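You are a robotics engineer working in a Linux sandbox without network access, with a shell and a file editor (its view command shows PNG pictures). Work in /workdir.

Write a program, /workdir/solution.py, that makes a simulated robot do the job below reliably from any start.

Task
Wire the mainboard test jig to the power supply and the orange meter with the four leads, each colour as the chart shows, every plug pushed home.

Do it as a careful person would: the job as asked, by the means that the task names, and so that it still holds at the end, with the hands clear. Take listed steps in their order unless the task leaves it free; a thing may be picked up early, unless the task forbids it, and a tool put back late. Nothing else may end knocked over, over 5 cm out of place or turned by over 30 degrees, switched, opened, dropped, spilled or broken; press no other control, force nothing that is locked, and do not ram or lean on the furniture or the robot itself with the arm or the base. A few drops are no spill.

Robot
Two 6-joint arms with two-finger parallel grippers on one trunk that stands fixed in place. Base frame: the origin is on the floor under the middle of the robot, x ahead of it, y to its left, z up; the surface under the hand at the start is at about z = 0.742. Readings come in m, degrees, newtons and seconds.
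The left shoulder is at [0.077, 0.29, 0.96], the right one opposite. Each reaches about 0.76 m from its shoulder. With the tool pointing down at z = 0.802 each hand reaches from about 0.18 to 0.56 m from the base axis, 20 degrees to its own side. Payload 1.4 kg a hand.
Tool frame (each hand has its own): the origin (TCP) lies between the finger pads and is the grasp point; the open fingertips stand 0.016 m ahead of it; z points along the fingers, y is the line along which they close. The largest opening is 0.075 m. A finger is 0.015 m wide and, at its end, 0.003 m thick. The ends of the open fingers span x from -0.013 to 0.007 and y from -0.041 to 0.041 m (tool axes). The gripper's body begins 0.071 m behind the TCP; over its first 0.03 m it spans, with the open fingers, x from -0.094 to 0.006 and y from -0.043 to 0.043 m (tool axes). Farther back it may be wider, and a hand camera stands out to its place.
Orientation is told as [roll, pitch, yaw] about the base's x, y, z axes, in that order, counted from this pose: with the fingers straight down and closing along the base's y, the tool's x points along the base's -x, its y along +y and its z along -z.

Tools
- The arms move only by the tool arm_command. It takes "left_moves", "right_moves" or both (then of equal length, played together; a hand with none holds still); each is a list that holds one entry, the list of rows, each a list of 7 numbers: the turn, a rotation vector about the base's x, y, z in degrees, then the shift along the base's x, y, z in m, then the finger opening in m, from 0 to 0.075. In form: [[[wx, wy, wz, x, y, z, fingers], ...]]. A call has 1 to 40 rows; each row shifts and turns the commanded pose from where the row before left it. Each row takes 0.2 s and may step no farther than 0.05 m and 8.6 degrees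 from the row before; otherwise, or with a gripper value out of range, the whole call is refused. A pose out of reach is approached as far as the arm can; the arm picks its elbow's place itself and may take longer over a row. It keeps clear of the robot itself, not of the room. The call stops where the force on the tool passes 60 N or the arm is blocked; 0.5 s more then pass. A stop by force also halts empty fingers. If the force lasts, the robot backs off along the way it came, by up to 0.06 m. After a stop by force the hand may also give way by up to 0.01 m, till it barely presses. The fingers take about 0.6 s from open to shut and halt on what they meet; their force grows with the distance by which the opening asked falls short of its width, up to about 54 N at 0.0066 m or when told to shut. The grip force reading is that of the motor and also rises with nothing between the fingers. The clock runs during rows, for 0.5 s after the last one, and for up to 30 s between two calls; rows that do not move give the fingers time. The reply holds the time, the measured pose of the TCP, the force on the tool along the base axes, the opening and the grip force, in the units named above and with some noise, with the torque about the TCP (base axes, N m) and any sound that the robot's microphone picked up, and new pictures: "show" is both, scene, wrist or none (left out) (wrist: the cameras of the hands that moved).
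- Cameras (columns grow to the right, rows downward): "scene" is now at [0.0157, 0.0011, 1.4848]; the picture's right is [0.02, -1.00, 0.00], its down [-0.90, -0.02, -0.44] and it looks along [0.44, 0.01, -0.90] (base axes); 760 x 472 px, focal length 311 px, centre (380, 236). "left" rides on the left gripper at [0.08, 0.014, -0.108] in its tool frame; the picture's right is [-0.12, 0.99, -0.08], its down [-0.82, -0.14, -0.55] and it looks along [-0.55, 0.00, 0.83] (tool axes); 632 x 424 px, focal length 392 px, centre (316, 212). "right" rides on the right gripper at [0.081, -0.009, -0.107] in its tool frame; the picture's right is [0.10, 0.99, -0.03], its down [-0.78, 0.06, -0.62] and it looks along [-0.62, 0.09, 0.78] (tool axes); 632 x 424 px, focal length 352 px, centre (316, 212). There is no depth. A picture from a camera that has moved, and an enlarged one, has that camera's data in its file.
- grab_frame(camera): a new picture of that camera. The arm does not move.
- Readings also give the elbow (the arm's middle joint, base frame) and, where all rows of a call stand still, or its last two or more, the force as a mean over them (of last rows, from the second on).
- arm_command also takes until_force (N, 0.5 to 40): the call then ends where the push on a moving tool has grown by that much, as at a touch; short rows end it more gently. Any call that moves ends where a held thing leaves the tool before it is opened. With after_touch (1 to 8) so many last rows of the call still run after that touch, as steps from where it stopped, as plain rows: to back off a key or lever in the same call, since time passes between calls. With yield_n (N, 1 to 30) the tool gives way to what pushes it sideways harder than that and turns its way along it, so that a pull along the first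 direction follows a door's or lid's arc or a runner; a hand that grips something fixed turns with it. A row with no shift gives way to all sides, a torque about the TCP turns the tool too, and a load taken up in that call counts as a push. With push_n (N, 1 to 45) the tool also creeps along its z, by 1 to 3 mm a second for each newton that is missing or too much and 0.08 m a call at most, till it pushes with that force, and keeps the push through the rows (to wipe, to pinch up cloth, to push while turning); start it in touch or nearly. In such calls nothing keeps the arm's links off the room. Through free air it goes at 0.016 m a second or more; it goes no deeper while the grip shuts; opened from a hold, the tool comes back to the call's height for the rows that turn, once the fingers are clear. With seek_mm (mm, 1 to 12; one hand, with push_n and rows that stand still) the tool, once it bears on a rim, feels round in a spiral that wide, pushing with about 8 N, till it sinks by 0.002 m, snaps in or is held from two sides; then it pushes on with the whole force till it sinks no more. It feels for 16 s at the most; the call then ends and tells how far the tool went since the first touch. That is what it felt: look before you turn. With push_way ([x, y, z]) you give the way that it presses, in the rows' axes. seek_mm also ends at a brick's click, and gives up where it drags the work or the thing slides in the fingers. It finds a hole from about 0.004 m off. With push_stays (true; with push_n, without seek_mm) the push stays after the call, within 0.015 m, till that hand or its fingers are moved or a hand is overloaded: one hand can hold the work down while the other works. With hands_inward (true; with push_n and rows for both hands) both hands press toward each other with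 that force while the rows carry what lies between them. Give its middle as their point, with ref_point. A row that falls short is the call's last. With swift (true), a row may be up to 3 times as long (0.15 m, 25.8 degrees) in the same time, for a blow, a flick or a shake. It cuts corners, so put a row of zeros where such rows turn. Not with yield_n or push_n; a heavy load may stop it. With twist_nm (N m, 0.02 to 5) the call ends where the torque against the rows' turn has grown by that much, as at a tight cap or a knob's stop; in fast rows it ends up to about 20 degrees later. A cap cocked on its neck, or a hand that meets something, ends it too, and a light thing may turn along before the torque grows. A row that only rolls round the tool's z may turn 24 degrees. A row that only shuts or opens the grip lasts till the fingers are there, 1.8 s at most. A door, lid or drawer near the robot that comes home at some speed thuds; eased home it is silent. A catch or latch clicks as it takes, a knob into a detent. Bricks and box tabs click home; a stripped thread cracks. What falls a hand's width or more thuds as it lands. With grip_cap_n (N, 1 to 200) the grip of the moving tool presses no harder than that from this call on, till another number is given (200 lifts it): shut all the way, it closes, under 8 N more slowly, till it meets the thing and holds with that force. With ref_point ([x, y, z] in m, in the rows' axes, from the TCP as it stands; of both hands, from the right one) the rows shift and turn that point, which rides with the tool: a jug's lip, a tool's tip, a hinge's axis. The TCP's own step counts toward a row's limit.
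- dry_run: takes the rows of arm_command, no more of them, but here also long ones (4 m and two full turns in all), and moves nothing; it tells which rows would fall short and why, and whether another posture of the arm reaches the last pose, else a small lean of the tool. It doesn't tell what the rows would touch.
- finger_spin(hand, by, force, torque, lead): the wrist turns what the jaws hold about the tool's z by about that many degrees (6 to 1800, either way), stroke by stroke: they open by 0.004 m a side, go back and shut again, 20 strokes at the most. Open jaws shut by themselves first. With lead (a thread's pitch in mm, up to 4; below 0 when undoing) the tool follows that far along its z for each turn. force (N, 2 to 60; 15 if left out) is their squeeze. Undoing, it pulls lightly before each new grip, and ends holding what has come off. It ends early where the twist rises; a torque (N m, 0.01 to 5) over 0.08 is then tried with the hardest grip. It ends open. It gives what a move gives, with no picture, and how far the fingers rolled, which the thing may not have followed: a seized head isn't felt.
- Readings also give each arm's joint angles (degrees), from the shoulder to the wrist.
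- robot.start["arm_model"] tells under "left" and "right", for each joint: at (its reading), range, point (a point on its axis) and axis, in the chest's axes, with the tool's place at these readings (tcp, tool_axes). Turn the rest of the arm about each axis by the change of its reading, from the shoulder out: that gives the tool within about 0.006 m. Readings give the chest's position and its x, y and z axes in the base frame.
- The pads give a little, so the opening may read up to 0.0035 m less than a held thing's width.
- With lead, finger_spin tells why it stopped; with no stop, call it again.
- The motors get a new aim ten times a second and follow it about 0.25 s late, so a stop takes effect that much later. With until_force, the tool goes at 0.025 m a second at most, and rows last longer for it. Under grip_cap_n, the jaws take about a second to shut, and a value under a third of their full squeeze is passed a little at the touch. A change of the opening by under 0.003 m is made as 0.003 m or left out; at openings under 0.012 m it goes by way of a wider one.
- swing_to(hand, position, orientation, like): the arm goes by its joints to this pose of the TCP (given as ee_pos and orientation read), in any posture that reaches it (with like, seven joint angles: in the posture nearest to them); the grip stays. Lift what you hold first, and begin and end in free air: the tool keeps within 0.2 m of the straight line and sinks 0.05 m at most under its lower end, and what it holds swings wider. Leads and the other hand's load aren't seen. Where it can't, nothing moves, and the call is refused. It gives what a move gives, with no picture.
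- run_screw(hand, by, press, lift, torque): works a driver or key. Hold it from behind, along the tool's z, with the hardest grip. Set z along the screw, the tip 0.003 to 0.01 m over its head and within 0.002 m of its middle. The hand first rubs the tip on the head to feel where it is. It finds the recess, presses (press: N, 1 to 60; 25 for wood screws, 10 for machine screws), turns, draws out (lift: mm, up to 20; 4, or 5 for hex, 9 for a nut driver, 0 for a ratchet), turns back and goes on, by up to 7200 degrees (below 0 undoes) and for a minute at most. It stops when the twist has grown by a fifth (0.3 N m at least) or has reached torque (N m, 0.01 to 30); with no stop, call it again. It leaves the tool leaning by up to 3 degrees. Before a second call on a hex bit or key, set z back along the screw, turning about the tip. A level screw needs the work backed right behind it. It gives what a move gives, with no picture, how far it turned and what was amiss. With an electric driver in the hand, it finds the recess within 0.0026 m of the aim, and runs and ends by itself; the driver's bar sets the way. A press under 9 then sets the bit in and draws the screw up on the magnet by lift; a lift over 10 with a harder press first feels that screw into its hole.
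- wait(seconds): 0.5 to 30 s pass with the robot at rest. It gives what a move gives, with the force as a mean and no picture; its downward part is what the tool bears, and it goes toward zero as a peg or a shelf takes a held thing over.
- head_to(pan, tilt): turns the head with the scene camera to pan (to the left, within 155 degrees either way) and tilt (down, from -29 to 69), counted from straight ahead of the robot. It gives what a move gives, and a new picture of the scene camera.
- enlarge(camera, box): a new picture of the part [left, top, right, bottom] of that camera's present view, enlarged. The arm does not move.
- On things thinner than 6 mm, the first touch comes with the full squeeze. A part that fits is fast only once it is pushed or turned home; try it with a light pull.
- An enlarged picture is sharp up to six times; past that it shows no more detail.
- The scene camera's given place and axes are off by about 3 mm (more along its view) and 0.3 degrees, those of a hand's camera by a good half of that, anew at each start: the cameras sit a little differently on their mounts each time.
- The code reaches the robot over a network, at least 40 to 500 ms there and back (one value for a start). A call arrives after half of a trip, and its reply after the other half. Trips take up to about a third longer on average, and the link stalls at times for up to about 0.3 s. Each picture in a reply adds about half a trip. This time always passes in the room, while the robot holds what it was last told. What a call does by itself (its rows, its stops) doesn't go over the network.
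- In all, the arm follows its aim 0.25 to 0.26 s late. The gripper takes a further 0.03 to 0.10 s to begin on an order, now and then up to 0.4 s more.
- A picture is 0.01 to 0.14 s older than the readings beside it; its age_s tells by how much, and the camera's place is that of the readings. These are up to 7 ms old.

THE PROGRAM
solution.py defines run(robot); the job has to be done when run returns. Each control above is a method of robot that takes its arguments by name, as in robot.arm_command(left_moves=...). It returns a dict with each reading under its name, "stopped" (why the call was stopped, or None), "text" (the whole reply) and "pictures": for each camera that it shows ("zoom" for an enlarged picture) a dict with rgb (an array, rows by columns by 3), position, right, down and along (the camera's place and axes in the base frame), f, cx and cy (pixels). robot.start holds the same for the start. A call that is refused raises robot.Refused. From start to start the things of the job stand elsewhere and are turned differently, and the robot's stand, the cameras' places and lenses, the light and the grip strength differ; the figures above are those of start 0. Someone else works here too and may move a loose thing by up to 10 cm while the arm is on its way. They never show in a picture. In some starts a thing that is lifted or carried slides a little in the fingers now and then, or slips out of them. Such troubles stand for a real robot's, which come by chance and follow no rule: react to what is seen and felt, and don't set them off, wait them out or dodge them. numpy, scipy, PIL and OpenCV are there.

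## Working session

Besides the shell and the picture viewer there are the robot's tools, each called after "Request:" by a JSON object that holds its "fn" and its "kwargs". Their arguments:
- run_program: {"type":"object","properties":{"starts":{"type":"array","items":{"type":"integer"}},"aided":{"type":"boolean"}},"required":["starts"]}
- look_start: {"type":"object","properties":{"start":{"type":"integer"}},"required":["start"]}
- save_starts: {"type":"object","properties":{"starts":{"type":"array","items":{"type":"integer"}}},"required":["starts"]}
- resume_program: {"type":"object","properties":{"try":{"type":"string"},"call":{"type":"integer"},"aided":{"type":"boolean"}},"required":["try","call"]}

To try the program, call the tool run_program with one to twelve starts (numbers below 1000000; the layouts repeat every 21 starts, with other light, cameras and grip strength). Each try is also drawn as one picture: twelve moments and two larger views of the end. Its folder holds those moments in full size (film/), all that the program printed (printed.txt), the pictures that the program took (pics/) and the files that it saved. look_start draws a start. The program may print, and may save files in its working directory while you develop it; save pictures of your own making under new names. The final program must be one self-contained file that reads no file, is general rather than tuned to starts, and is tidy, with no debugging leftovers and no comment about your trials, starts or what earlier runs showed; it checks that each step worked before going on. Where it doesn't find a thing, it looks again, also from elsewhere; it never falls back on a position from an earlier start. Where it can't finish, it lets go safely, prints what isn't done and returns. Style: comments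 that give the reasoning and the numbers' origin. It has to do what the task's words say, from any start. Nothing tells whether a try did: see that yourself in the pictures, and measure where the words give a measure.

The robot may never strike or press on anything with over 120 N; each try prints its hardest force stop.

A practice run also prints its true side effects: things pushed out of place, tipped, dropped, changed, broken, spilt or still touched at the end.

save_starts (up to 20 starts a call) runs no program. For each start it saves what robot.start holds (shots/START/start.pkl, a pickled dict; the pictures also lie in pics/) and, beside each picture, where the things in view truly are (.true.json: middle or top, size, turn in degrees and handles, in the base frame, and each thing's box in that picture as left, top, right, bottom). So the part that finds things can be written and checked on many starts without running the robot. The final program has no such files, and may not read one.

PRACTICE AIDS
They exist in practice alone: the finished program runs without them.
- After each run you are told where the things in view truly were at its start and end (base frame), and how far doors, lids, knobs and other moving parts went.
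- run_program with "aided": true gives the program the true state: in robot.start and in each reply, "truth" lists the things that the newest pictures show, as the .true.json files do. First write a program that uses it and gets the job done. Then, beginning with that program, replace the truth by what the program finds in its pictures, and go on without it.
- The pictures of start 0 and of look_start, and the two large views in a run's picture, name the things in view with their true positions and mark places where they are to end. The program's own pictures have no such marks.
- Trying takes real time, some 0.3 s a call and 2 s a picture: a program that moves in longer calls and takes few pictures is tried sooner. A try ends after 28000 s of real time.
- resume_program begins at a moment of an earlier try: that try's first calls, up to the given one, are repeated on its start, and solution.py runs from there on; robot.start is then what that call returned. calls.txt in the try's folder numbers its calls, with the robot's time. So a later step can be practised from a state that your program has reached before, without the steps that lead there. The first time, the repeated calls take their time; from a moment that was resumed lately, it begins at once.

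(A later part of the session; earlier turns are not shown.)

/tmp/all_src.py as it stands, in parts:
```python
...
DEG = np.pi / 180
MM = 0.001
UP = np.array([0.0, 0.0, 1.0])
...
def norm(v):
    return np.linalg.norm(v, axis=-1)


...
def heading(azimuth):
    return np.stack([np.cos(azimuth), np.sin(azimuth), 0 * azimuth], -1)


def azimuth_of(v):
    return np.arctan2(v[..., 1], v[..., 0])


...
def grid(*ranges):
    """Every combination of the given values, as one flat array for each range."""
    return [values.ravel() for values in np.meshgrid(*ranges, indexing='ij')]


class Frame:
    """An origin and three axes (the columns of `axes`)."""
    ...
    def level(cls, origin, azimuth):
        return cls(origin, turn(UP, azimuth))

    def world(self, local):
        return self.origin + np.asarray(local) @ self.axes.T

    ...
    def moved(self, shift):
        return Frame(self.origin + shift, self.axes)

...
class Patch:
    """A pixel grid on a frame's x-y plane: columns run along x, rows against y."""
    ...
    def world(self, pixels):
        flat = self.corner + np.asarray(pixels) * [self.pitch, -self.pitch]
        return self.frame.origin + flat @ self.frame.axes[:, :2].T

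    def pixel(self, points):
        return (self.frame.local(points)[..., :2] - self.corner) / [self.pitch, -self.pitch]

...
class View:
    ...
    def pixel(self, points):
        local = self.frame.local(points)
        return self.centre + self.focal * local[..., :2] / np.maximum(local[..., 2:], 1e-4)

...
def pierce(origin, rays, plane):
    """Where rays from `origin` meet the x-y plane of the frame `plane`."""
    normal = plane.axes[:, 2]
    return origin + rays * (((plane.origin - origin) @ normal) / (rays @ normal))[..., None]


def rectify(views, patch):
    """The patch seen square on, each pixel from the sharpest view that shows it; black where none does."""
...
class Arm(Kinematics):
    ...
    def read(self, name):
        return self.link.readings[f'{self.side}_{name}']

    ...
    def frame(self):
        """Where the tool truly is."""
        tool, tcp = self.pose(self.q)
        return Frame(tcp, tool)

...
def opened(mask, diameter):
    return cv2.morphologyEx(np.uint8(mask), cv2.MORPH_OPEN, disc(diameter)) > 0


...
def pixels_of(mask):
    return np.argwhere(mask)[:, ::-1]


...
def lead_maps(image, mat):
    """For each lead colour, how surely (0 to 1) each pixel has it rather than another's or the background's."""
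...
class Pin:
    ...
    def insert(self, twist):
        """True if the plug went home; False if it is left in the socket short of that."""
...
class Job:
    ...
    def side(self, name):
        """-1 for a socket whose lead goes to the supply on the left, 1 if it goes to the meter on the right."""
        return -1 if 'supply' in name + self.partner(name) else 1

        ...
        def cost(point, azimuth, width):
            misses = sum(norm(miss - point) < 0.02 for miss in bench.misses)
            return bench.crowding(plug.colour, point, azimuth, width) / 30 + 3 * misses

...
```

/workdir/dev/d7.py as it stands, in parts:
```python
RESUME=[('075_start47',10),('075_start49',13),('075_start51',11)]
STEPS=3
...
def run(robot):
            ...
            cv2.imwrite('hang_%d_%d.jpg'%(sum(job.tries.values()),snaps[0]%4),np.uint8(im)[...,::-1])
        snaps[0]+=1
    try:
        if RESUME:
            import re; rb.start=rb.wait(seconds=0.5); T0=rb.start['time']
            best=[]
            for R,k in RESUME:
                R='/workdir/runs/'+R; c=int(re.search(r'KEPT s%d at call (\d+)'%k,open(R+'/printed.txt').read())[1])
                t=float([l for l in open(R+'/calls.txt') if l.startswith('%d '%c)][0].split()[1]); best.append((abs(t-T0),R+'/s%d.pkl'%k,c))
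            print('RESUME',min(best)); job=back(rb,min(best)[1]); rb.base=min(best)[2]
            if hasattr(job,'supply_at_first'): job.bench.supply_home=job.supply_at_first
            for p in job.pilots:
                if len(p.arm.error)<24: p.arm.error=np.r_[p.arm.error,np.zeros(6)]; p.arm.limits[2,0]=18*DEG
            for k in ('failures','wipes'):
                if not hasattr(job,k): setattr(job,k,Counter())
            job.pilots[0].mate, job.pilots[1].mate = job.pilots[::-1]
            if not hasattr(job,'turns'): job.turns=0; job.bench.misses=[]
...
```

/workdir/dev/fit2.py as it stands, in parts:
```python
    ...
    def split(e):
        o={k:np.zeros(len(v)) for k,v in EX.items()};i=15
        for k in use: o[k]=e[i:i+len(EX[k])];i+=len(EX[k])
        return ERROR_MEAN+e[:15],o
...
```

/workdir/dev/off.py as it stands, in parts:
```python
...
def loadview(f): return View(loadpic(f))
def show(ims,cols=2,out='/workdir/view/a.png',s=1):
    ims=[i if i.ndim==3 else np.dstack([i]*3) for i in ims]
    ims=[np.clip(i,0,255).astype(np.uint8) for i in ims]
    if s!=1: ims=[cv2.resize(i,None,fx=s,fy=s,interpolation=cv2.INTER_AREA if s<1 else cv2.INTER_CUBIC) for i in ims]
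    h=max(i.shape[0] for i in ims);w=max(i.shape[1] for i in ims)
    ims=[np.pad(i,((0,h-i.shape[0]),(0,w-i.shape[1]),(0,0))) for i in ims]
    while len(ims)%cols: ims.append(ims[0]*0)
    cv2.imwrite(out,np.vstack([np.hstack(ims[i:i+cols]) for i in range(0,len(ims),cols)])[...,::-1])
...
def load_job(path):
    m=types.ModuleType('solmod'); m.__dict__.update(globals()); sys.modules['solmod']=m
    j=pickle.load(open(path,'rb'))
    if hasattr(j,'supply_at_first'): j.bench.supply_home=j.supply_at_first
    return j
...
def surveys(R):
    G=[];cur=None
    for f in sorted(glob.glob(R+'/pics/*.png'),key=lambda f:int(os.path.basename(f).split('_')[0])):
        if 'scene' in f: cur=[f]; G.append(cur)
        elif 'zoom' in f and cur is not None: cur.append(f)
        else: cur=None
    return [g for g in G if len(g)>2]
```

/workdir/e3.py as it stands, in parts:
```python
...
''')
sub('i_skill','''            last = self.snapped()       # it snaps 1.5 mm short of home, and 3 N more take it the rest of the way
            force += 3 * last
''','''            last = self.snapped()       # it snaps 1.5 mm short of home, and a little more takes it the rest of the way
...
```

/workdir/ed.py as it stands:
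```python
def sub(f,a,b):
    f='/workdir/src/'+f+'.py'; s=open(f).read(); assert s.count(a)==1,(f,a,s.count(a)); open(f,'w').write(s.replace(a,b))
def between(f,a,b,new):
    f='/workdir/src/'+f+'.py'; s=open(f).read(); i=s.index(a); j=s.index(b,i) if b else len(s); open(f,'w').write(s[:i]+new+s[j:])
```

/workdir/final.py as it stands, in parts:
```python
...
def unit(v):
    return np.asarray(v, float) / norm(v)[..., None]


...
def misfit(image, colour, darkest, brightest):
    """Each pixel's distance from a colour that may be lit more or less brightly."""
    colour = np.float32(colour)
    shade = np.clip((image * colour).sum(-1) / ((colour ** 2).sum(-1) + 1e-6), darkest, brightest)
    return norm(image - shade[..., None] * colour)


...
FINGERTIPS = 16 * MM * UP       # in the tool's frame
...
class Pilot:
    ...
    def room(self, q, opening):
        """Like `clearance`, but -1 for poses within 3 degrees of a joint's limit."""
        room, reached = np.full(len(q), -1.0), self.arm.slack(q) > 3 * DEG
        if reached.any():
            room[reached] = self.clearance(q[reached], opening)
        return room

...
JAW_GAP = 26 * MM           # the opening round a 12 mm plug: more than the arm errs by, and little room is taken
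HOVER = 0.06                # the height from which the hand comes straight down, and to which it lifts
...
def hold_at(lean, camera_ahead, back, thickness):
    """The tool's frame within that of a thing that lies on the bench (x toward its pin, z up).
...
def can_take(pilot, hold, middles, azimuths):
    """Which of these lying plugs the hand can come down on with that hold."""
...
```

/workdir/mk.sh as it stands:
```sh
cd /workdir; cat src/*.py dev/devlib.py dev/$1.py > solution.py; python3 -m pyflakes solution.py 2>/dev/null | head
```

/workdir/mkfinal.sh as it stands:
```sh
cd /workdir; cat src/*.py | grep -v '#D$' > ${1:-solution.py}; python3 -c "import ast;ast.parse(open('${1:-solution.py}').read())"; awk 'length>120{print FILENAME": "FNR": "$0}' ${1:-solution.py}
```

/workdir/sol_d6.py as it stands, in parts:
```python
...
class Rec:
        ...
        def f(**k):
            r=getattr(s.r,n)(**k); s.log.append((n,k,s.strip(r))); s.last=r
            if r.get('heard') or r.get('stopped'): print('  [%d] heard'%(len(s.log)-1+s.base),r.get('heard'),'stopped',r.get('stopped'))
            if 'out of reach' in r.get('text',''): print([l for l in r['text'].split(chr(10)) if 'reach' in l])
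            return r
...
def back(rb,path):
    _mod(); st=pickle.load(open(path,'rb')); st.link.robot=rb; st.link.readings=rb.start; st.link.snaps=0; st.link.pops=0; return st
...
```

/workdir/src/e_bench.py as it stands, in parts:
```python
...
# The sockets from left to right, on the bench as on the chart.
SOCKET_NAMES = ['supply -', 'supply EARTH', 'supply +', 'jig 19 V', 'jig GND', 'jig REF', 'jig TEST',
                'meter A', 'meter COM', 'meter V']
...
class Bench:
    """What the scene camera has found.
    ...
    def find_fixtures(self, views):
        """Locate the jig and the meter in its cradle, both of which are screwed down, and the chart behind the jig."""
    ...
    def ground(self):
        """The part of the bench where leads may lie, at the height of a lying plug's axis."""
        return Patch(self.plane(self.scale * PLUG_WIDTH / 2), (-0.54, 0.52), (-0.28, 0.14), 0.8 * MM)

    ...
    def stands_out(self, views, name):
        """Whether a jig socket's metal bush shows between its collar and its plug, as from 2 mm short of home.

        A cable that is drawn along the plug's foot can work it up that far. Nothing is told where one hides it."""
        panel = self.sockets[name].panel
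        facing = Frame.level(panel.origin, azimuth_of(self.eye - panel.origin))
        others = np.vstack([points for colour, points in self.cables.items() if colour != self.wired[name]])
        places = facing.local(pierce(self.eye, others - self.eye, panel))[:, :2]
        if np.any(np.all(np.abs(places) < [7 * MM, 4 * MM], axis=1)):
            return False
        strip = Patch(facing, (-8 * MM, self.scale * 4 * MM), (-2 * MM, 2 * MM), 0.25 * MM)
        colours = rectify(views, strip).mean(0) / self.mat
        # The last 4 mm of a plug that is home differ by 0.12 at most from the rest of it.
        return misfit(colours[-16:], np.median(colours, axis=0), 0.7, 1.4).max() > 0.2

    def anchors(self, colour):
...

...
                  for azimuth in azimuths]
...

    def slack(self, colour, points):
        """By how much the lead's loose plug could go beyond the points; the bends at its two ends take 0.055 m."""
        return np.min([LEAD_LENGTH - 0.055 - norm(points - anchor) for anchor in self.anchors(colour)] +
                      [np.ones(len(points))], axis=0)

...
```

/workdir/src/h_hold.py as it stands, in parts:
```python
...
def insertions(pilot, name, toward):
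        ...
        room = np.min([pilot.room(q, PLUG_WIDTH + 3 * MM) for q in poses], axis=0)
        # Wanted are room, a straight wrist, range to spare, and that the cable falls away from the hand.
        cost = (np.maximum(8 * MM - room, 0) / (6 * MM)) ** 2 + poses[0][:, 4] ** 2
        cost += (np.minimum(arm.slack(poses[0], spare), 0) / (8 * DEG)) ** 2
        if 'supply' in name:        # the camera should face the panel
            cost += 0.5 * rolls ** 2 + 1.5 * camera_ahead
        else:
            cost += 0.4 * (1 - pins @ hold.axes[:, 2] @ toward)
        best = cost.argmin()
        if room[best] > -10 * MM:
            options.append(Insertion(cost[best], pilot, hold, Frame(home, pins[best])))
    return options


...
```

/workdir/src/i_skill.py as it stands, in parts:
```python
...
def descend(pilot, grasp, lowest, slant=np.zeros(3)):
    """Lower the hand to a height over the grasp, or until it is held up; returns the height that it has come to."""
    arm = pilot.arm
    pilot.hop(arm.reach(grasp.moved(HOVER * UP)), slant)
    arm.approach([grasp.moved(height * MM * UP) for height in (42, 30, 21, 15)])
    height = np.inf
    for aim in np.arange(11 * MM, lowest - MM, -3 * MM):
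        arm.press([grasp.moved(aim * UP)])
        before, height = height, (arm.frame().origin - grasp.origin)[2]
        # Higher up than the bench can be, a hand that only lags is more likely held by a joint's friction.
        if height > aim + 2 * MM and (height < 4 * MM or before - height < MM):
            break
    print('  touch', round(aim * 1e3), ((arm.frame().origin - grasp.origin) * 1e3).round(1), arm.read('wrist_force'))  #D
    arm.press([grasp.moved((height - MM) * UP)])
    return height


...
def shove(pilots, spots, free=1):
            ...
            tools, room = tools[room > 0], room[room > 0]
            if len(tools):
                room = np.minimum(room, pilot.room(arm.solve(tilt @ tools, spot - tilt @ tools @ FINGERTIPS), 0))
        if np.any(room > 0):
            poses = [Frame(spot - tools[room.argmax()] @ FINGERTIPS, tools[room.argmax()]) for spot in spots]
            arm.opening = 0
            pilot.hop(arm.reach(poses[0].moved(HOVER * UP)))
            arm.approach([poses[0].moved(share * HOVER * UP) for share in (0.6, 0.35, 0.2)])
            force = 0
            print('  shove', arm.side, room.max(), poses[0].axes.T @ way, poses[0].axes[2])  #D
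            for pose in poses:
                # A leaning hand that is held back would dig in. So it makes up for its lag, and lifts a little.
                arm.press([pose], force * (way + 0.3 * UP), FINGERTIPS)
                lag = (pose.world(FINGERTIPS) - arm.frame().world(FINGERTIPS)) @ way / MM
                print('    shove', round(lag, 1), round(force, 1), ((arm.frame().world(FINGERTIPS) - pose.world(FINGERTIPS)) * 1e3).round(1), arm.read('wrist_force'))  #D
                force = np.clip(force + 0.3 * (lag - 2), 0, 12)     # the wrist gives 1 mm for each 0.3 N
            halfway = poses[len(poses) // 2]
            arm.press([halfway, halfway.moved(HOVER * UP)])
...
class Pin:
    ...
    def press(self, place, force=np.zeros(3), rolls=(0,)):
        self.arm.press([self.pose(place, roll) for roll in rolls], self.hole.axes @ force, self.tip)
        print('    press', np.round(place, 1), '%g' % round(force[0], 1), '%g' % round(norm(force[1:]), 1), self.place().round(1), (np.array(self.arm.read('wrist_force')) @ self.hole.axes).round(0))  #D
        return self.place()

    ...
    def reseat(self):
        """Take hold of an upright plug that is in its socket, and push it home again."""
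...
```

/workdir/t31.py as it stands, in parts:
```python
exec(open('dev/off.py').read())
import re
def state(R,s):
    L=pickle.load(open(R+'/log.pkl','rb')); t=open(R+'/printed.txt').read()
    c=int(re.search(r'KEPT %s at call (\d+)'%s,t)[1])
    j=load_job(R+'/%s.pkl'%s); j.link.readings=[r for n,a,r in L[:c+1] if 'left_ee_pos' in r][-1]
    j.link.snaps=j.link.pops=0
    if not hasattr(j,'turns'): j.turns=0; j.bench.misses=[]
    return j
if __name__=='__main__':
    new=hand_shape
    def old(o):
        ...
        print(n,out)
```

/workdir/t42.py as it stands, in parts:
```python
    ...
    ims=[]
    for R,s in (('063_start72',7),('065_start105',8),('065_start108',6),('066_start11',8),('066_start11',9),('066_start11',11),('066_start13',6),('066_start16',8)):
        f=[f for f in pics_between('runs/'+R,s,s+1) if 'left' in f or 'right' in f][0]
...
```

View /workdir/view/a.png

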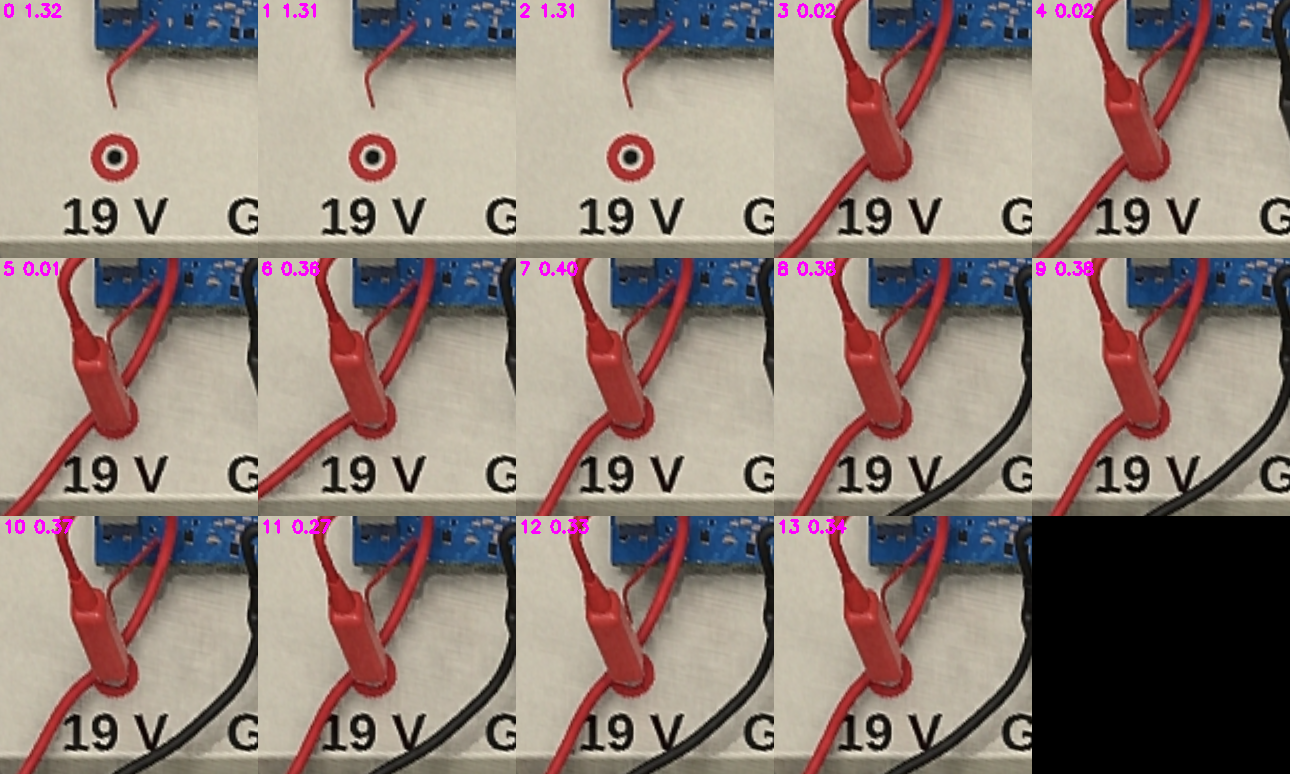

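```bash
cd /workdir && cat > e4.py <<'E'
import sys; sys.path.insert(0,'/workdir')
from ed import *
sub('e_bench','''    def slack(self, colour, points):''','''    def cable_under(self, name):
        """The heading from the socket to any cable that passes under the edge of its plug, beside the pin."""
        plane = self.sockets[name].panel.moved(2 * MM * UP)
        points = pierce(self.eye, np.vstack(list(self.cables.values())) - self.eye, plane)
        line, azimuths = np.transpose(grid([5], [-18, -12, 12, 18], [0])) * MM, np.arange(0, 360, 10) * DEG
        misses = [norm(Frame.level(plane.origin, azimuth).world(line)[:, None] - points).min(1).mean()
                  for azimuth in azimuths]
        self.dbg = min(misses), azimuths[np.argmin(misses)]  #D
        return azimuths[np.argmin(misses)] if min(misses) < 1.5 * MM else None

    def slack(self, colour, points):''')
E
grep -q cable_under src/e_bench.py || python3 e4.py
cat > t64.py <<'E'
s=open('t31.py').read(); exec(s[:s.index("if __name__")])
ims=[]
for r,name in [('075_start47','jig TEST'),('075_start49','jig TEST'),('071_start14','jig TEST'),('075_start51','jig 19 V'),('063_start72','jig 19 V'),('071_start33','jig 19 V'),('066_start15','jig 19 V'),('085_start57','jig 19 V')]:
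    R='runs/'+r; G=surveys(R); V=[loadview(f) for f in G[-1]]
    if r[:3]=='085':
        b=Bench(None); b.height=0.741; b.find_fixtures([loadview(f) for f in G[0]]); b.mat=np.median(rectify(V,Patch(b.frame,(-0.3,0.3),(-0.2,-0.06),3*MM)),axis=(0,1))
    else: b=load_job(R+'/s%d.pkl'%(len(glob.glob(R+'/s*.pkl'))-1)).bench
    P=b.ground(); b.cables={c:P.world(pixels_of(opened(l>0.5,3))) for c,l in lead_maps(rectify(V,P),b.mat).items()}
    b.cable_under(name); m,a=b.dbg; P=Patch(b.sockets[name].panel,(-0.05,0.05),(-0.04,0.06),0.32*MM); im=rectify(V,P)
    cv2.arrowedLine(im,tuple(P.pixel(P.frame.origin).astype(int)),tuple(P.pixel(P.frame.origin+0.03*heading(a)).astype(int)),(0,170,0),2)
    cv2.putText(im,'%s %.1f'%(r,m/MM),(3,16),0,0.55,(255,0,255),2); ims.append(im)
show(ims,4)
E
python3 t64.py
```

```text
(no output)
```

View /workdir/view/a.png

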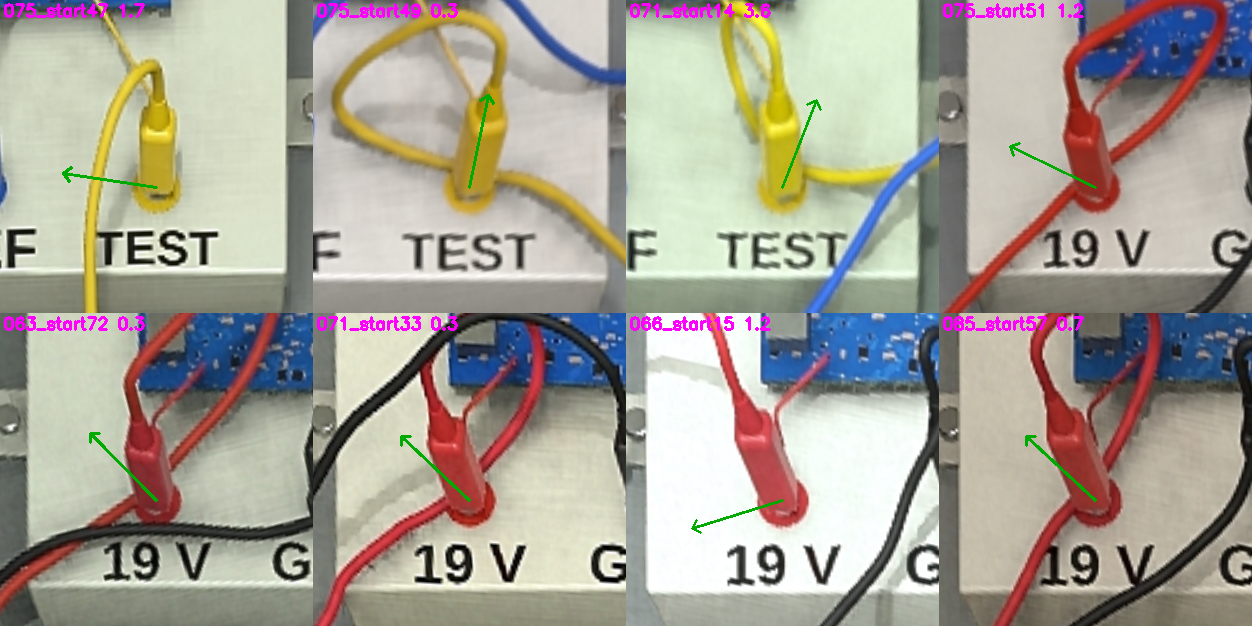

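```bash
cd /workdir && cat > e5.py <<'E'
import sys; sys.path.insert(0,'/workdir')
from ed import *
between('e_bench','    def cable_under(self','    def slack(self','''    def cable_side(self, name):
        """The heading from a jig socket to where its lead comes nearest to passing under the plug's edge."""
        plane = self.sockets[name].panel.moved(2 * MM * UP)
        points = pierce(self.eye, self.cables[self.wired[name]] - self.eye, plane)
        line = np.transpose(grid([5], [-18, -12, 12, 18], [0])) * MM        # beside the pin, clear of the collar

        def miss(azimuth):
            return norm(Frame.level(plane.origin, azimuth).world(line)[:, None] - points).min(1, initial=1).mean()

        return min(np.arange(0, 360, 10) * DEG, key=miss)

''')
sub('e_bench','''        # The last 4 mm of a plug that is home differ by 0.12 at most from the rest of it.
        return misfit(colours[-16:], np.median(colours, axis=0), 0.7, 1.4).max() > 0.2
''','''        # The last 4 mm of a plug that is home differ by about 0.05 from the rest of it, the bush by 0.3.
        return misfit(colours[-16:], np.median(colours, axis=0), 0.7, 1.4).max() > 0.15
''')
sub('e_bench','as from 2 mm short of home','as from 1.5 mm short of home')
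sub('e_bench',"A cable that is drawn along the plug's foot can work it up that far. Nothing is told where one hides it.","A cable that is drawn round the plug's foot can wedge it up. Nothing is told where another one hides it.")
between('i_skill','''            force = 0
            print('  shove\'''','''            halfway = poses''','''            print('  shove', arm.side, room.max(), poses[0].axes.T @ way, poses[0].axes[2])  #D
            stroke(arm, poses)
''')
sub('i_skill','''def shove(pilots, spots, free=1):''','''def stroke(arm, poses):
    """Lead the fingertips along a level line of poses, against whatever holds them back."""
    way, force = unit(poses[-1].origin - poses[0].origin), 0
    for pose in poses:
        # A leaning hand that is held back would dig in. So it makes up for its lag, and lifts a little.
        arm.press([pose], force * (way + 0.3 * UP), FINGERTIPS)
        lag = (pose.world(FINGERTIPS) - arm.frame().world(FINGERTIPS)) @ way / MM
        print('    shove', round(lag, 1), round(force, 1), ((arm.frame().world(FINGERTIPS) - pose.world(FINGERTIPS)) * 1e3).round(1), arm.read('wrist_force'))  #D
        force = np.clip(force + 0.3 * (lag - 2), 0, 12)     # the wrist gives 1 mm for each 0.3 N


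def shove(pilots, spots, free=1):''')
sub('i_skill','''def hold_down_supply(pilot):''','''def comb(pilots, hole, azimuth):
    """Push a cable out from under an upright plug, with a fingertip on the panel at each side, if there is room."""
    for aside, lean, camera_ahead, pilot in itertools.product((0, 20, -20), (25, 0), (True, False), pilots):
        hold, way = hold_at(lean * DEG, camera_ahead, 0, 0), azimuth + aside * DEG
        spots = hole + np.outer(np.linspace(-12, 16, 8) * MM, heading(way))
        if can_take(pilot, hold, spots, [way] * len(spots)).all():
            poses = [Frame.level(spot, way) @ hold for spot in spots]
            pilot.arm.opening = JAW_GAP
            print('  comb', pilot.arm.side, round(azimuth / DEG), aside, lean, camera_ahead)  #D
            height = descend(pilot, poses[0], -4 * MM)
            if height < 7 * MM:     # any higher, a finger stands on the plug
                stroke(pilot.arm, [pose.moved(height * UP) for pose in poses])
            # The fingers go all the way back before they rise, since the cable may have ridden up on one.
            pilot.arm.press([poses[0].moved(rise * UP) for rise in (height + 3 * MM, HOVER)])
            return


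def hold_down_supply(pilot):''')
between('j_job','    def reseat(self, name):','        try:\n            for insertion','''    def reseat(self, name):
        """Free the foot of a plug that stands out, and push it home."""
        self.reseats[name] += 1
        comb(self.pilots, self.bench.sockets[name].panel.origin, self.bench.cable_side(name))
        colour = self.bench.wired.pop(name)     # while it is taken hold of, it is no obstacle
''')
E
grep -q "def comb" src/i_skill.py || python3 e5.py
bash mkfinal.sh final.py; bash mk.sh d7; sed -n '/^def stroke/,/^def turn_supply/p' src/i_skill.py | cut -c1-130; sed -n '/def reseat/,/def put_down/p' src/j_job.py | cut -c1-130
```

```text
def stroke(arm, poses):
    """Lead the fingertips along a level line of poses, against whatever holds them back."""
    way, force = unit(poses[-1].origin - poses[0].origin), 0
    for pose in poses:
        # A leaning hand that is held back would dig in. So it makes up for its lag, and lifts a little.
        arm.press([pose], force * (way + 0.3 * UP), FINGERTIPS)
        lag = (pose.world(FINGERTIPS) - arm.frame().world(FINGERTIPS)) @ way / MM
        print('    shove', round(lag, 1), round(force, 1), ((arm.frame().world(FINGERTIPS) - pose.world(FINGERTIPS)) * 1e3).round(
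        force = np.clip(force + 0.3 * (lag - 2), 0, 12)     # the wrist gives 1 mm for each 0.3 N


def shove(pilots, spots, free=1):
    """Lead the shut fingertips along a level line of points, the first `free` of which are to touch no device.

    The hand leans as there is the most room. False if no arm can do it."""
    way = unit(spots[-1] - spots[0])
    checks = [(spot, np.eye(3)) for spot in [spots[0] + HOVER * UP, *spots[:free]]]
    checks.append((spots[0], turn(np.cross(UP, way), 10 * DEG)))        # as it tilts when its tips are held back
    for pilot in pilots:
        arm, tools = pilot.arm, pilot.postures(np.tile(spots[0], (2000, 1)), [130, -35, -110], [220, 35, 110])
        room = np.where(arm.slack(arm.solve(tools, spots[-1] - tools @ FINGERTIPS)) > 5 * DEG, 1.0, -1)
        for spot, tilt in checks:
            tools, room = tools[room > 0], room[room > 0]
            if len(tools):
                room = np.minimum(room, pilot.room(arm.solve(tilt @ tools, spot - tilt @ tools @ FINGERTIPS), 0))
        if np.any(room > 0):
            poses = [Frame(spot - tools[room.argmax()] @ FINGERTIPS, tools[room.argmax()]) for spot in spots]
            arm.opening = 0
            pilot.hop(arm.reach(poses[0].moved(HOVER * UP)))
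            arm.approach([poses[0].moved(share * HOVER * UP) for share in (0.6, 0.35, 0.2)])
            print('  shove', arm.side, room.max(), poses[0].axes.T @ way, poses[0].axes[2])  #D
            stroke(arm, poses)
            halfway = poses[len(poses) // 2]
            arm.press([halfway, halfway.moved(HOVER * UP)])
            return True
    return False


def turn_supply(pilots, angle):
    def reseat(self, name):
        """Free the foot of a plug that stands out, and push it home."""
        self.reseats[name] += 1
        comb(self.pilots, self.bench.sockets[name].panel.origin, self.bench.cable_side(name))
        colour = self.bench.wired.pop(name)     # while it is taken hold of, it is no obstacle
        try:
            for insertion in self.options(name)[:self.reseats[name]][-1:]:      # another way each time
                print('reseat', name, insertion.pilot.arm.side, round(insertion.cost, 1), insertion.hold.axes[0].round(2))  #D
                Pin(insertion, self.bench.sockets[name].panel.origin).reseat()
        finally:
            self.bench.wired[name] = colour

    def put_down(self, pilot):
```

Request:
{"fn": "resume_program", "kwargs": {"try": "075_start51", "call": 888}}

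```text
start 51: the program ran to its end; ended at 1711 s after 60 calls; force stops 0; side effects: none; picture: runs/086_start51/film.png
truly, at the start (base frame, m): red patch lead middle [0.445, 0.023, 0.742]; red banana plug middle [0.469, 0.253, 0.745], turned -15.0 degrees; red banana plug middle [0.386, -0.177, 0.745], turned -73.0 degrees; yellow patch lead middle [0.38, -0.215, 0.742]; yellow banana plug middle [0.401, 0.019, 0.745], turned -5.0 degrees; yellow banana plug middle [0.36, -0.45, 0.745], turned -5.0 degrees; black patch lead middle [0.326, 0.059, 0.743]; black banana plug middle [0.396, 0.271, 0.745], turned -30.0 degrees; black banana plug middle [0.339, -0.169, 0.745], turned 0.0 degrees; blue patch lead middle [0.291, -0.139, 0.742]; blue banana plug middle [0.35, 0.073, 0.745], turned 8.0 degrees; blue banana plug middle [0.259, -0.361, 0.745], turned -16.0 degrees; orange meter middle [0.461, -0.387, 0.757], turned -104.0 degrees; small power supply middle [0.592, 0.193, 0.8], turned -97.0 degrees
truly, at the end (base frame, m): red patch lead middle [0.491, 0.057, 0.766]; red banana plug middle [0.515, -0.001, 0.774], turned 62.0 degrees; red banana plug middle [0.521, 0.177, 0.771], turned -103.0 degrees; yellow patch lead middle [0.374, -0.285, 0.847]; yellow banana plug middle [0.467, -0.189, 0.775], turned 28.0 degrees; yellow banana plug middle [0.405, -0.399, 0.779], turned -99.0 degrees; black patch lead middle [0.472, 0.079, 0.768]; black banana plug middle [0.502, -0.055, 0.774], turned 62.0 degrees; black banana plug middle [0.536, 0.242, 0.771], turned 76.0 degrees; blue patch lead middle [0.503, -0.282, 0.84]; blue banana plug middle [0.481, -0.136, 0.774], turned 29.0 degrees; blue banana plug middle [0.412, -0.375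, 0.778], turned -97.0 degrees; door lever middle [0.277, 0.626, 1.02], turned to -0.0 degrees (shut 0.0, open 40.0)
truly, parts that move: door lever turns from 0 (shut) to 40 (open) degrees: -0 at the start, -0 to -0 on the way, -0 at the end
```

```bash
cd /workdir; r=$(ls -d runs/* | tail -1); cut -c1-170 $r/printed.txt | grep -v '^ *$'; cat > near.py <<'E'
s=open('t31.py').read(); exec(s[:s.index("if __name__")])
ims=[]
for a in sys.argv[1:]:
    R,name=a.split(':'); f=sorted(glob.glob(R+'/s*.pkl'),key=lambda f:int(f.split('/s')[-1][:-4]))[-1]; b=load_job(f).bench
    for i,g in enumerate(surveys(R)[-4:]):
        im=rectify([loadview(f) for f in g],Patch(b.sockets[name].panel,(-0.05,0.05),(-0.04,0.06),0.32*MM)); cv2.putText(im,'%s %d'%(R[5:],i),(3,16),0,0.55,(255,0,255),2); ims.append(im)
show(ims,4)
E
python3 near.py "$r:jig 19 V"
```

```text
RESUME (1.400000000000091, '/workdir/runs/075_start51/s11.pkl', 888)
PROUD ['jig 19 V']
  comb right 30 0 25 False
  touch -1 [3.7 1.4 3.6] [-1.4, 0.2, 6.2]
    shove -3.8 0 [3.3 1.8 1.6] [-4.2, -3.0, 3.8]
    shove -1.9 0.0 [1.2 1.7 1.6] [-5.0, -2.3, 4.4]
    shove -0.3 0.0 [0.3 0.1 1.7] [-5.4, -2.8, 4.1]
    shove 0.4 0.0 [-0.1 -0.6  1.5] [-6.0, -3.9, 4.1]
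    shove 3.4 0.0 [-3.1 -1.3  0.6] [-0.1, 1.3, 5.9]
    shove 3.4 0.4 [-3.6 -0.6  1.1] [-6.4, -3.8, 6.1]
    shove 3.2 0.8 [-3.3 -0.7  2.4] [-7.9, -3.5, 6.2]
    shove 5.3 1.2 [-5.3 -1.6  1.6] [-1.7, 0.7, 8.7]
reseat jig 19 V right 1.0 [-0.64  0.    0.77]
  reseat 0.0101 [13.4 -1.3  3.2]
    rolls -6.0 8.0
    press [13.4 -1.3  3.2] 5 0 [15.  -2.2  2.3] [-6.  1. -2.]
    press [15.  -1.3  3.2] 6 0 [16.3 -2.   2.1] [-8. -3. -1.]
    press [16.3 -1.3  3.2] 6.9 0 [16.7 -2.3  2.3] [-10.  -5.  -3.]
    press [16.7 -1.3  3.2] 8.5 0 [17.3 -2.9  2.5] [-13.   2.  -4.]
    press [17.3 -1.3  3.2] 10.3 0 [18.4 -3.2  2.4] [-14.  -4.  -3.]
    press [18.4 -1.3  3.2] 12.3 0 [19.7 -3.4  1.9] [-17.  -4.  -3.]
    press [19.7 -1.3  3.2] 14.2 0 [21.  -3.7  2.1] [-21.  -5.  -3.]
    press [21.  -1.3  3.2] 16.7 0 [22.8 -5.5  2. ] [-24.  -2.  -4.]
    press [22.8 -1.3  3.2] 18.7 0 [25.7 -7.2  1.7] [-27.  -4.  -4.]
    press [21.4 -7.2  6.8] 1.5 0 [16.3 -2.3  5.5] [-6.  1. -7.]
KEPT s12 at call 948 t 0 cpu 6
All eight plugs are home.
```

View /workdir/view/a.png

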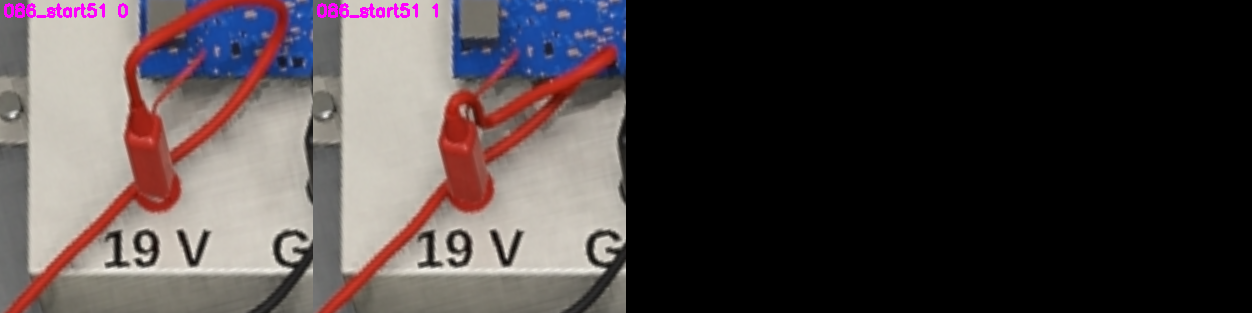

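```bash
cd /workdir && cat > e6.py <<'E'
import sys; sys.path.insert(0,'/workdir')
from ed import *
sub('i_skill','np.linspace(-12, 16, 8) * MM','np.linspace(-22, 18, 9) * MM')
sub('i_skill','''            height = descend(pilot, poses[0], -4 * MM)
            if height < 7 * MM:     # any higher, a finger stands on the plug
                stroke(pilot.arm, [pose.moved(height * UP) for pose in poses])
''','''            height = descend(pilot, poses[0], -4 * MM)
            stroke(pilot.arm, [pose.moved((height - 1.5 * MM) * UP) for pose in poses])
''')
sub('h_hold','''        best = cost.argmin()
        if room''','''        if name in bench.proud:     # the steeper the fingers, the harder they can push
            cost += (50 - lean) / 15
        best = cost.argmin()
        if room''')
E
python3 e6.py; bash mk.sh d7
```

```text
(no output)
```

Request:
{"fn": "resume_program", "kwargs": {"try": "075_start51", "call": 888}}

```text
start 51: the program ran to its end; ended at 1679 s after 38 calls; force stops 0; side effects: none; picture: runs/087_start51/film.png
truly, at the start (base frame, m): red patch lead middle [0.445, 0.023, 0.742]; red banana plug middle [0.469, 0.253, 0.745], turned -15.0 degrees; red banana plug middle [0.386, -0.177, 0.745], turned -73.0 degrees; yellow patch lead middle [0.38, -0.215, 0.742]; yellow banana plug middle [0.401, 0.019, 0.745], turned -5.0 degrees; yellow banana plug middle [0.36, -0.45, 0.745], turned -5.0 degrees; black patch lead middle [0.326, 0.059, 0.743]; black banana plug middle [0.396, 0.271, 0.745], turned -30.0 degrees; black banana plug middle [0.339, -0.169, 0.745], turned 0.0 degrees; blue patch lead middle [0.291, -0.139, 0.742]; blue banana plug middle [0.35, 0.073, 0.745], turned 8.0 degrees; blue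 banana plug middle [0.259, -0.361, 0.745], turned -16.0 degrees; orange meter middle [0.461, -0.387, 0.757], turned -104.0 degrees; small power supply middle [0.592, 0.193, 0.8], turned -97.0 degrees
truly, at the end (base frame, m): red patch lead middle [0.491, 0.056, 0.771]; red banana plug middle [0.515, -0.001, 0.774], turned 63.0 degrees; red banana plug middle [0.521, 0.177, 0.771], turned -103.0 degrees; yellow patch lead middle [0.374, -0.285, 0.847]; yellow banana plug middle [0.467, -0.189, 0.775], turned 28.0 degrees; yellow banana plug middle [0.405, -0.399, 0.779], turned -99.0 degrees; black patch lead middle [0.472, 0.078, 0.767]; black banana plug middle [0.502, -0.055, 0.774], turned 62.0 degrees; black banana plug middle [0.536, 0.242, 0.771], turned 76.0 degrees; blue patch lead middle [0.503, -0.282, 0.84]; blue banana plug middle [0.481, -0.136, 0.774], turned 29.0 degrees; blue banana plug middle [0.412, -0.375, 0.778], turned -97.0 degrees; door lever middle [0.277, 0.626, 1.02], turned to -0.0 degrees (shut 0.0, open 40.0)
truly, parts that move: door lever turns from 0 (shut) to 40 (open) degrees: -0 at the start, -0 to -0 on the way, -0 at the end
```

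Request:
{"fn": "resume_program", "kwargs": {"try": "075_start49", "call": 1150}}

```text
start 49: the program ran to its end; ended at 2220 s after 61 calls; force stops 0; side effects: none; picture: runs/088_start49/film.png
truly, at the start (base frame, m): red patch lead middle [0.459, -0.018, 0.747]; red banana plug middle [0.48, 0.219, 0.749], turned -5.0 degrees; red banana plug middle [0.442, -0.255, 0.749], turned -4.0 degrees; yellow patch lead middle [0.438, -0.152, 0.749]; yellow banana plug middle [0.499, 0.065, 0.75], turned -37.0 degrees; yellow banana plug middle [0.434, -0.383, 0.749], turned 5.0 degrees; black patch lead middle [0.323, 0.025, 0.746]; black banana plug middle [0.416, 0.215, 0.749], turned -62.0 degrees; black banana plug middle [0.362, -0.198, 0.749], turned 15.0 degrees; blue patch lead middle [0.296, -0.243, 0.746]; blue banana plug middle [0.409, -0.045, 0.749], turned -61.0 degrees; blue banana plug middle [0.247, -0.465, 0.749], turned 9.0 degrees; small power supply middle [0.628, 0.147, 0.808], turned -76.0 degrees; orange meter middle [0.548, -0.388, 0.762], turned -98.0 degrees
truly, at the end (base frame, m): red patch lead middle [0.488, -0.007, 0.778]; red banana plug middle [0.558, 0.009, 0.78], turned 67.0 degrees; red banana plug middle [0.564, 0.094, 0.777], turned 104.0 degrees; yellow patch lead middle [0.512, -0.264, 0.791]; yellow banana plug middle [0.49, -0.408, 0.785], turned -80.0 degrees; yellow banana plug middle [0.528, -0.199, 0.781], turned -82.0 degrees; black patch lead middle [0.485, 0.008, 0.774]; black banana plug middle [0.549, -0.05, 0.78], turned 62.0 degrees; black banana plug middle [0.546, 0.163, 0.777], turned 100.0 degrees; blue patch lead middle [0.566, -0.278, 0.806]; blue banana plug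 middle [0.537, -0.139, 0.781], turned 37.0 degrees; blue banana plug middle [0.494, -0.381, 0.786], turned -103.0 degrees; door lever middle [0.254, 0.599, 1.024], turned to -0.0 degrees (shut 0.0, open 40.0)
truly, parts that move: door lever turns from 0 (shut) to 40 (open) degrees: -0 at the start, -0 to -0 on the way, -0 at the end
```

```bash
cd /workdir; for r in runs/087* runs/088*; do cut -c1-170 $r/printed.txt | grep -v '^ *$'; done; python3 near.py "runs/087_start51:jig 19 V" "runs/088_start49:jig TEST"
```

```text
RESUME (1.400000000000091, '/workdir/runs/075_start51/s11.pkl', 888)
PROUD ['jig 19 V']
reseat jig 19 V right 1.0 [-0.64  0.    0.77]
  reseat 0.0104 [13.3 -1.3  3.2]
    rolls -6.0 8.0
    press [13.3 -1.3  3.2] 5 0 [15.5 -1.7  2.7] [-6.  4. -2.]
    press [15.5 -1.3  3.2] 5.7 0 [16.3 -2.   2.7] [-9. -5. -2.]
    press [16.3 -1.3  3.2] 6.8 0 [17.2 -2.6  2.6] [-12.  -5.  -4.]
    press [17.2 -1.3  3.2] 8 0 [17.6 -2.9  3.1] [-13.  -5.  -5.]
    press [17.6 -1.3  3.2] 9.9 0 [18.2 -2.9  2.3] [-12.  -3.  -4.]
    press [18.2 -1.3  3.2] 12.3 0 [20.  -3.8  2.7] [-18.  -3.  -6.]
    press [20.  -1.3  3.2] 13.8 0 [21.1 -4.   2.3] [-21.  -5.  -4.]
    press [21.1 -1.3  3.2] 16.2 0 [22.9 -5.7  2.6] [-24.  -2.  -5.]
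    press [22.9 -1.3  3.2] 18.2 0 [24.2 -6.6  2.4] [-26.  -3.  -5.]
    press [20.  -6.6  7.3] 1.5 0 [16.2 -2.6  5. ] [-4.  4. -5.]
KEPT s12 at call 926 t 0 cpu 5
All eight plugs are home.
RESUME (1.599999999999909, '/workdir/runs/075_start49/s13.pkl', 1150)
PROUD ['jig TEST']
  comb right 340 0 25 False
  touch -4 [ 0.8 -0.4 -0.3] [-5.5, -2.2, 10.8]
    shove -0.6 0 [ 0.6 -0.3  2. ] [-0.1, 1.2, 9.4]
    shove 3.1 0.0 [-3.4 -0.2  1.5] [-6.9, -0.9, 9.5]
    shove 7.2 0.3 [-7.3  1.   1.8] [-8.3, 0.5, 9.1]
    shove 10.9 1.9 [-10.8   2.1   1.7] [-10.3, 1.0, 10.4]
    shove -12.1 4.6 [12.6 -0.8  5.8] [-7.3, -0.3, 1.0]
    shove -7.1 0.3 [8.1 1.4 3.2] [-4.2, -0.8, 5.4]
    shove -2.8 0.0 [3.9 2.4 2.9] [-5.4, -0.5, 7.3]
    shove 1.9 0.0 [-0.7  3.8  2.4] [-5.7, 1.4, 9.2]
    shove 6.5 0.0 [-5.1  5.   2. ] [-8.2, 1.9, 11.3]
reseat jig TEST right 1.9 [0.87 0.   0.48]
  reseat 0.0113 [14.5 -0.5  2.1]
    rolls -8.0 6.0
    press [14.5 -0.5  2.1] 5 0 [16.7  1.5  0.9] [-7.  0. -3.]
    press [16.7 -0.5  2.1] 6.2 0 [17.8  1.1  0.5] [-10.  -0.  -4.]
    press [17.8 -0.5  2.1] 7.4 0 [19.8  1.3  0.5] [-16.  -1. -10.]
    press [19.8 -0.5  2.1] 7.4 0.5 [21.1  1.5  0.9] [-15.  -2.  -7.]
    press [21.1 -0.5  2.1] 9.3 0 [22.   0.8  0.1] [-18.  -1. -10.]
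    press [22.  -0.5  2.1] 10.5 0.7 [23.6  1.  -0.3] [-23.  -2. -14.]
    press [23.6 -0.5  2.1] 9.2 3.5 [24.2  1.3 -0.7] [-22.  -2. -11.]
    press [24.2 -0.5  2.1] 11.4 4.6 [28.5  1.5 -3.1] [-24.  -1.  -8.]
    press [21.5  1.5  0.8] 1.5 0 [18.8  0.8  3.2] [-11.  -1. -13.]
KEPT s14 at call 1211 t 0 cpu 7
All eight plugs are home.
```

View /workdir/view/a.png

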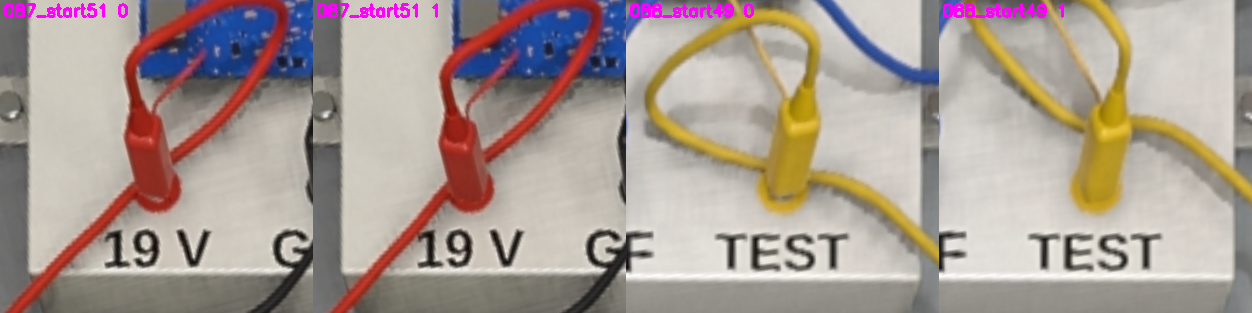

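```bash
cd /workdir && cat > t65.py <<'E'
s=open('t31.py').read(); exec(s[:s.index("if __name__")])
def first(j,name,az,starts,asides,leans):
    hole=j.bench.sockets[name].panel.origin; az=azimuth_of(j.bench.frame.axes[:,0])+az*DEG
    for st,aside,lean,ca,p in itertools.product(starts,asides,leans,(True,False),j.pilots):
        way=az+aside*DEG; spots=hole+np.outer(np.linspace(st,18,9)*MM,heading(way))
        if can_take(p,hold_at(lean*DEG,ca,0,0),spots,[way]*9).all(): return (st,aside,lean,p.arm.side[0])
for R in sorted(glob.glob('runs/07[15]*')):
    try: j=state(R,'s%d'%(len(glob.glob(R+'/s*.pkl'))-1))
    except Exception: continue
    print(R[5:],[[first(j,n,a,*o) for o in (((-22,),(0,20,-20),(25,0)),((-22,),(0,15,-15,30,-30),(25,12,0,38)))] for n,a in (('jig 19 V',140),('jig TEST',75))])
E
python3 t65.py
```

```text
071_start113 [[(-22, -20, 25, 'l'), (-22, -15, 25, 'l')], [(-22, 0, 25, 'l'), (-22, 0, 25, 'l')]]
071_start14 [[(-22, 20, 25, 'l'), (-22, 0, 12, 'l')], [(-22, 0, 25, 'l'), (-22, 0, 25, 'l')]]
071_start155 [[(-22, -20, 25, 'l'), (-22, -15, 25, 'l')], [(-22, 0, 25, 'l'), (-22, 0, 25, 'l')]]
071_start32 [[(-22, 20, 25, 'l'), (-22, 30, 25, 'l')], [(-22, 0, 25, 'l'), (-22, 0, 25, 'l')]]
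071_start33 [[(-22, 20, 25, 'l'), (-22, 0, 12, 'l')], [(-22, 0, 25, 'l'), (-22, 0, 25, 'l')]]
071_start34 [[(-22, -20, 25, 'r'), (-22, -15, 25, 'r')], [(-22, 0, 25, 'r'), (-22, 0, 25, 'r')]]
071_start35 [[(-22, 20, 25, 'l'), (-22, 0, 12, 'l')], [(-22, 0, 25, 'l'), (-22, 0, 25, 'l')]]
071_start36 [[(-22, 20, 25, 'l'), (-22, 0, 12, 'l')], [(-22, 0, 25, 'l'), (-22, 0, 25, 'l')]]
071_start37 [[(-22, -20, 25, 'l'), (-22, -15, 25, 'l')], [(-22, 0, 25, 'r'), (-22, 0, 25, 'r')]]
071_start38 [[(-22, 20, 25, 'r'), (-22, -15, 38, 'l')], [(-22, 0, 25, 'r'), (-22, 0, 25, 'r')]]
071_start39 [[(-22, -20, 25, 'l'), (-22, -15, 25, 'l')], [None, (-22, 0, 38, 'l')]]
071_start40 [[(-22, 20, 25, 'l'), (-22, 0, 12, 'l')], [None, (-22, 0, 38, 'l')]]
075_start36 [[(-22, 0, 25, 'l'), (-22, 0, 25, 'l')], [(-22, 0, 25, 'l'), (-22, 0, 25, 'l')]]
075_start41 [[(-22, 20, 25, 'l'), (-22, 0, 12, 'l')], [(-22, 0, 25, 'r'), (-22, 0, 25, 'r')]]
075_start42 [[(-22, 20, 25, 'l'), (-22, -15, 25, 'l')], [(-22, 0, 25, 'r'), (-22, 0, 25, 'r')]]
075_start43 [[(-22, 20, 25, 'l'), (-22, 0, 12, 'l')], [(-22, 0, 25, 'l'), (-22, 0, 25, 'l')]]
075_start44 [[(-22, 20, 25, 'l'), (-22, 0, 12, 'l')], [(-22, 0, 25, 'l'), (-22, 0, 25, 'l')]]
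075_start45 [[(-22, 20, 25, 'l'), (-22, 0, 12, 'l')], [(-22, 0, 25, 'r'), (-22, 0, 25, 'r')]]
075_start46 [[(-22, 20, 25, 'r'), (-22, -15, 38, 'l')], [(-22, 0, 25, 'r'), (-22, 0, 25, 'r')]]
075_start47 [[(-22, 20, 25, 'l'), (-22, 30, 25, 'l')], [(-22, 0, 25, 'l'), (-22, 0, 25, 'l')]]
075_start48 [[(-22, 0, 25, 'l'), (-22, 0, 25, 'l')], [(-22, 0, 25, 'l'), (-22, 0, 25, 'l')]]
075_start49 [[None, (-22, -15, 38, 'r')], [(-22, 0, 25, 'r'), (-22, 0, 25, 'r')]]
075_start51 [[None, (-22, 30, 38, 'r')], [(-22, 0, 25, 'r'), (-22, 0, 25, 'r')]]
075_start55 [[(-22, -20, 25, 'r'), (-22, -15, 25, 'r')], [(-22, 0, 25, 'r'), (-22, 0, 25, 'r')]]
```

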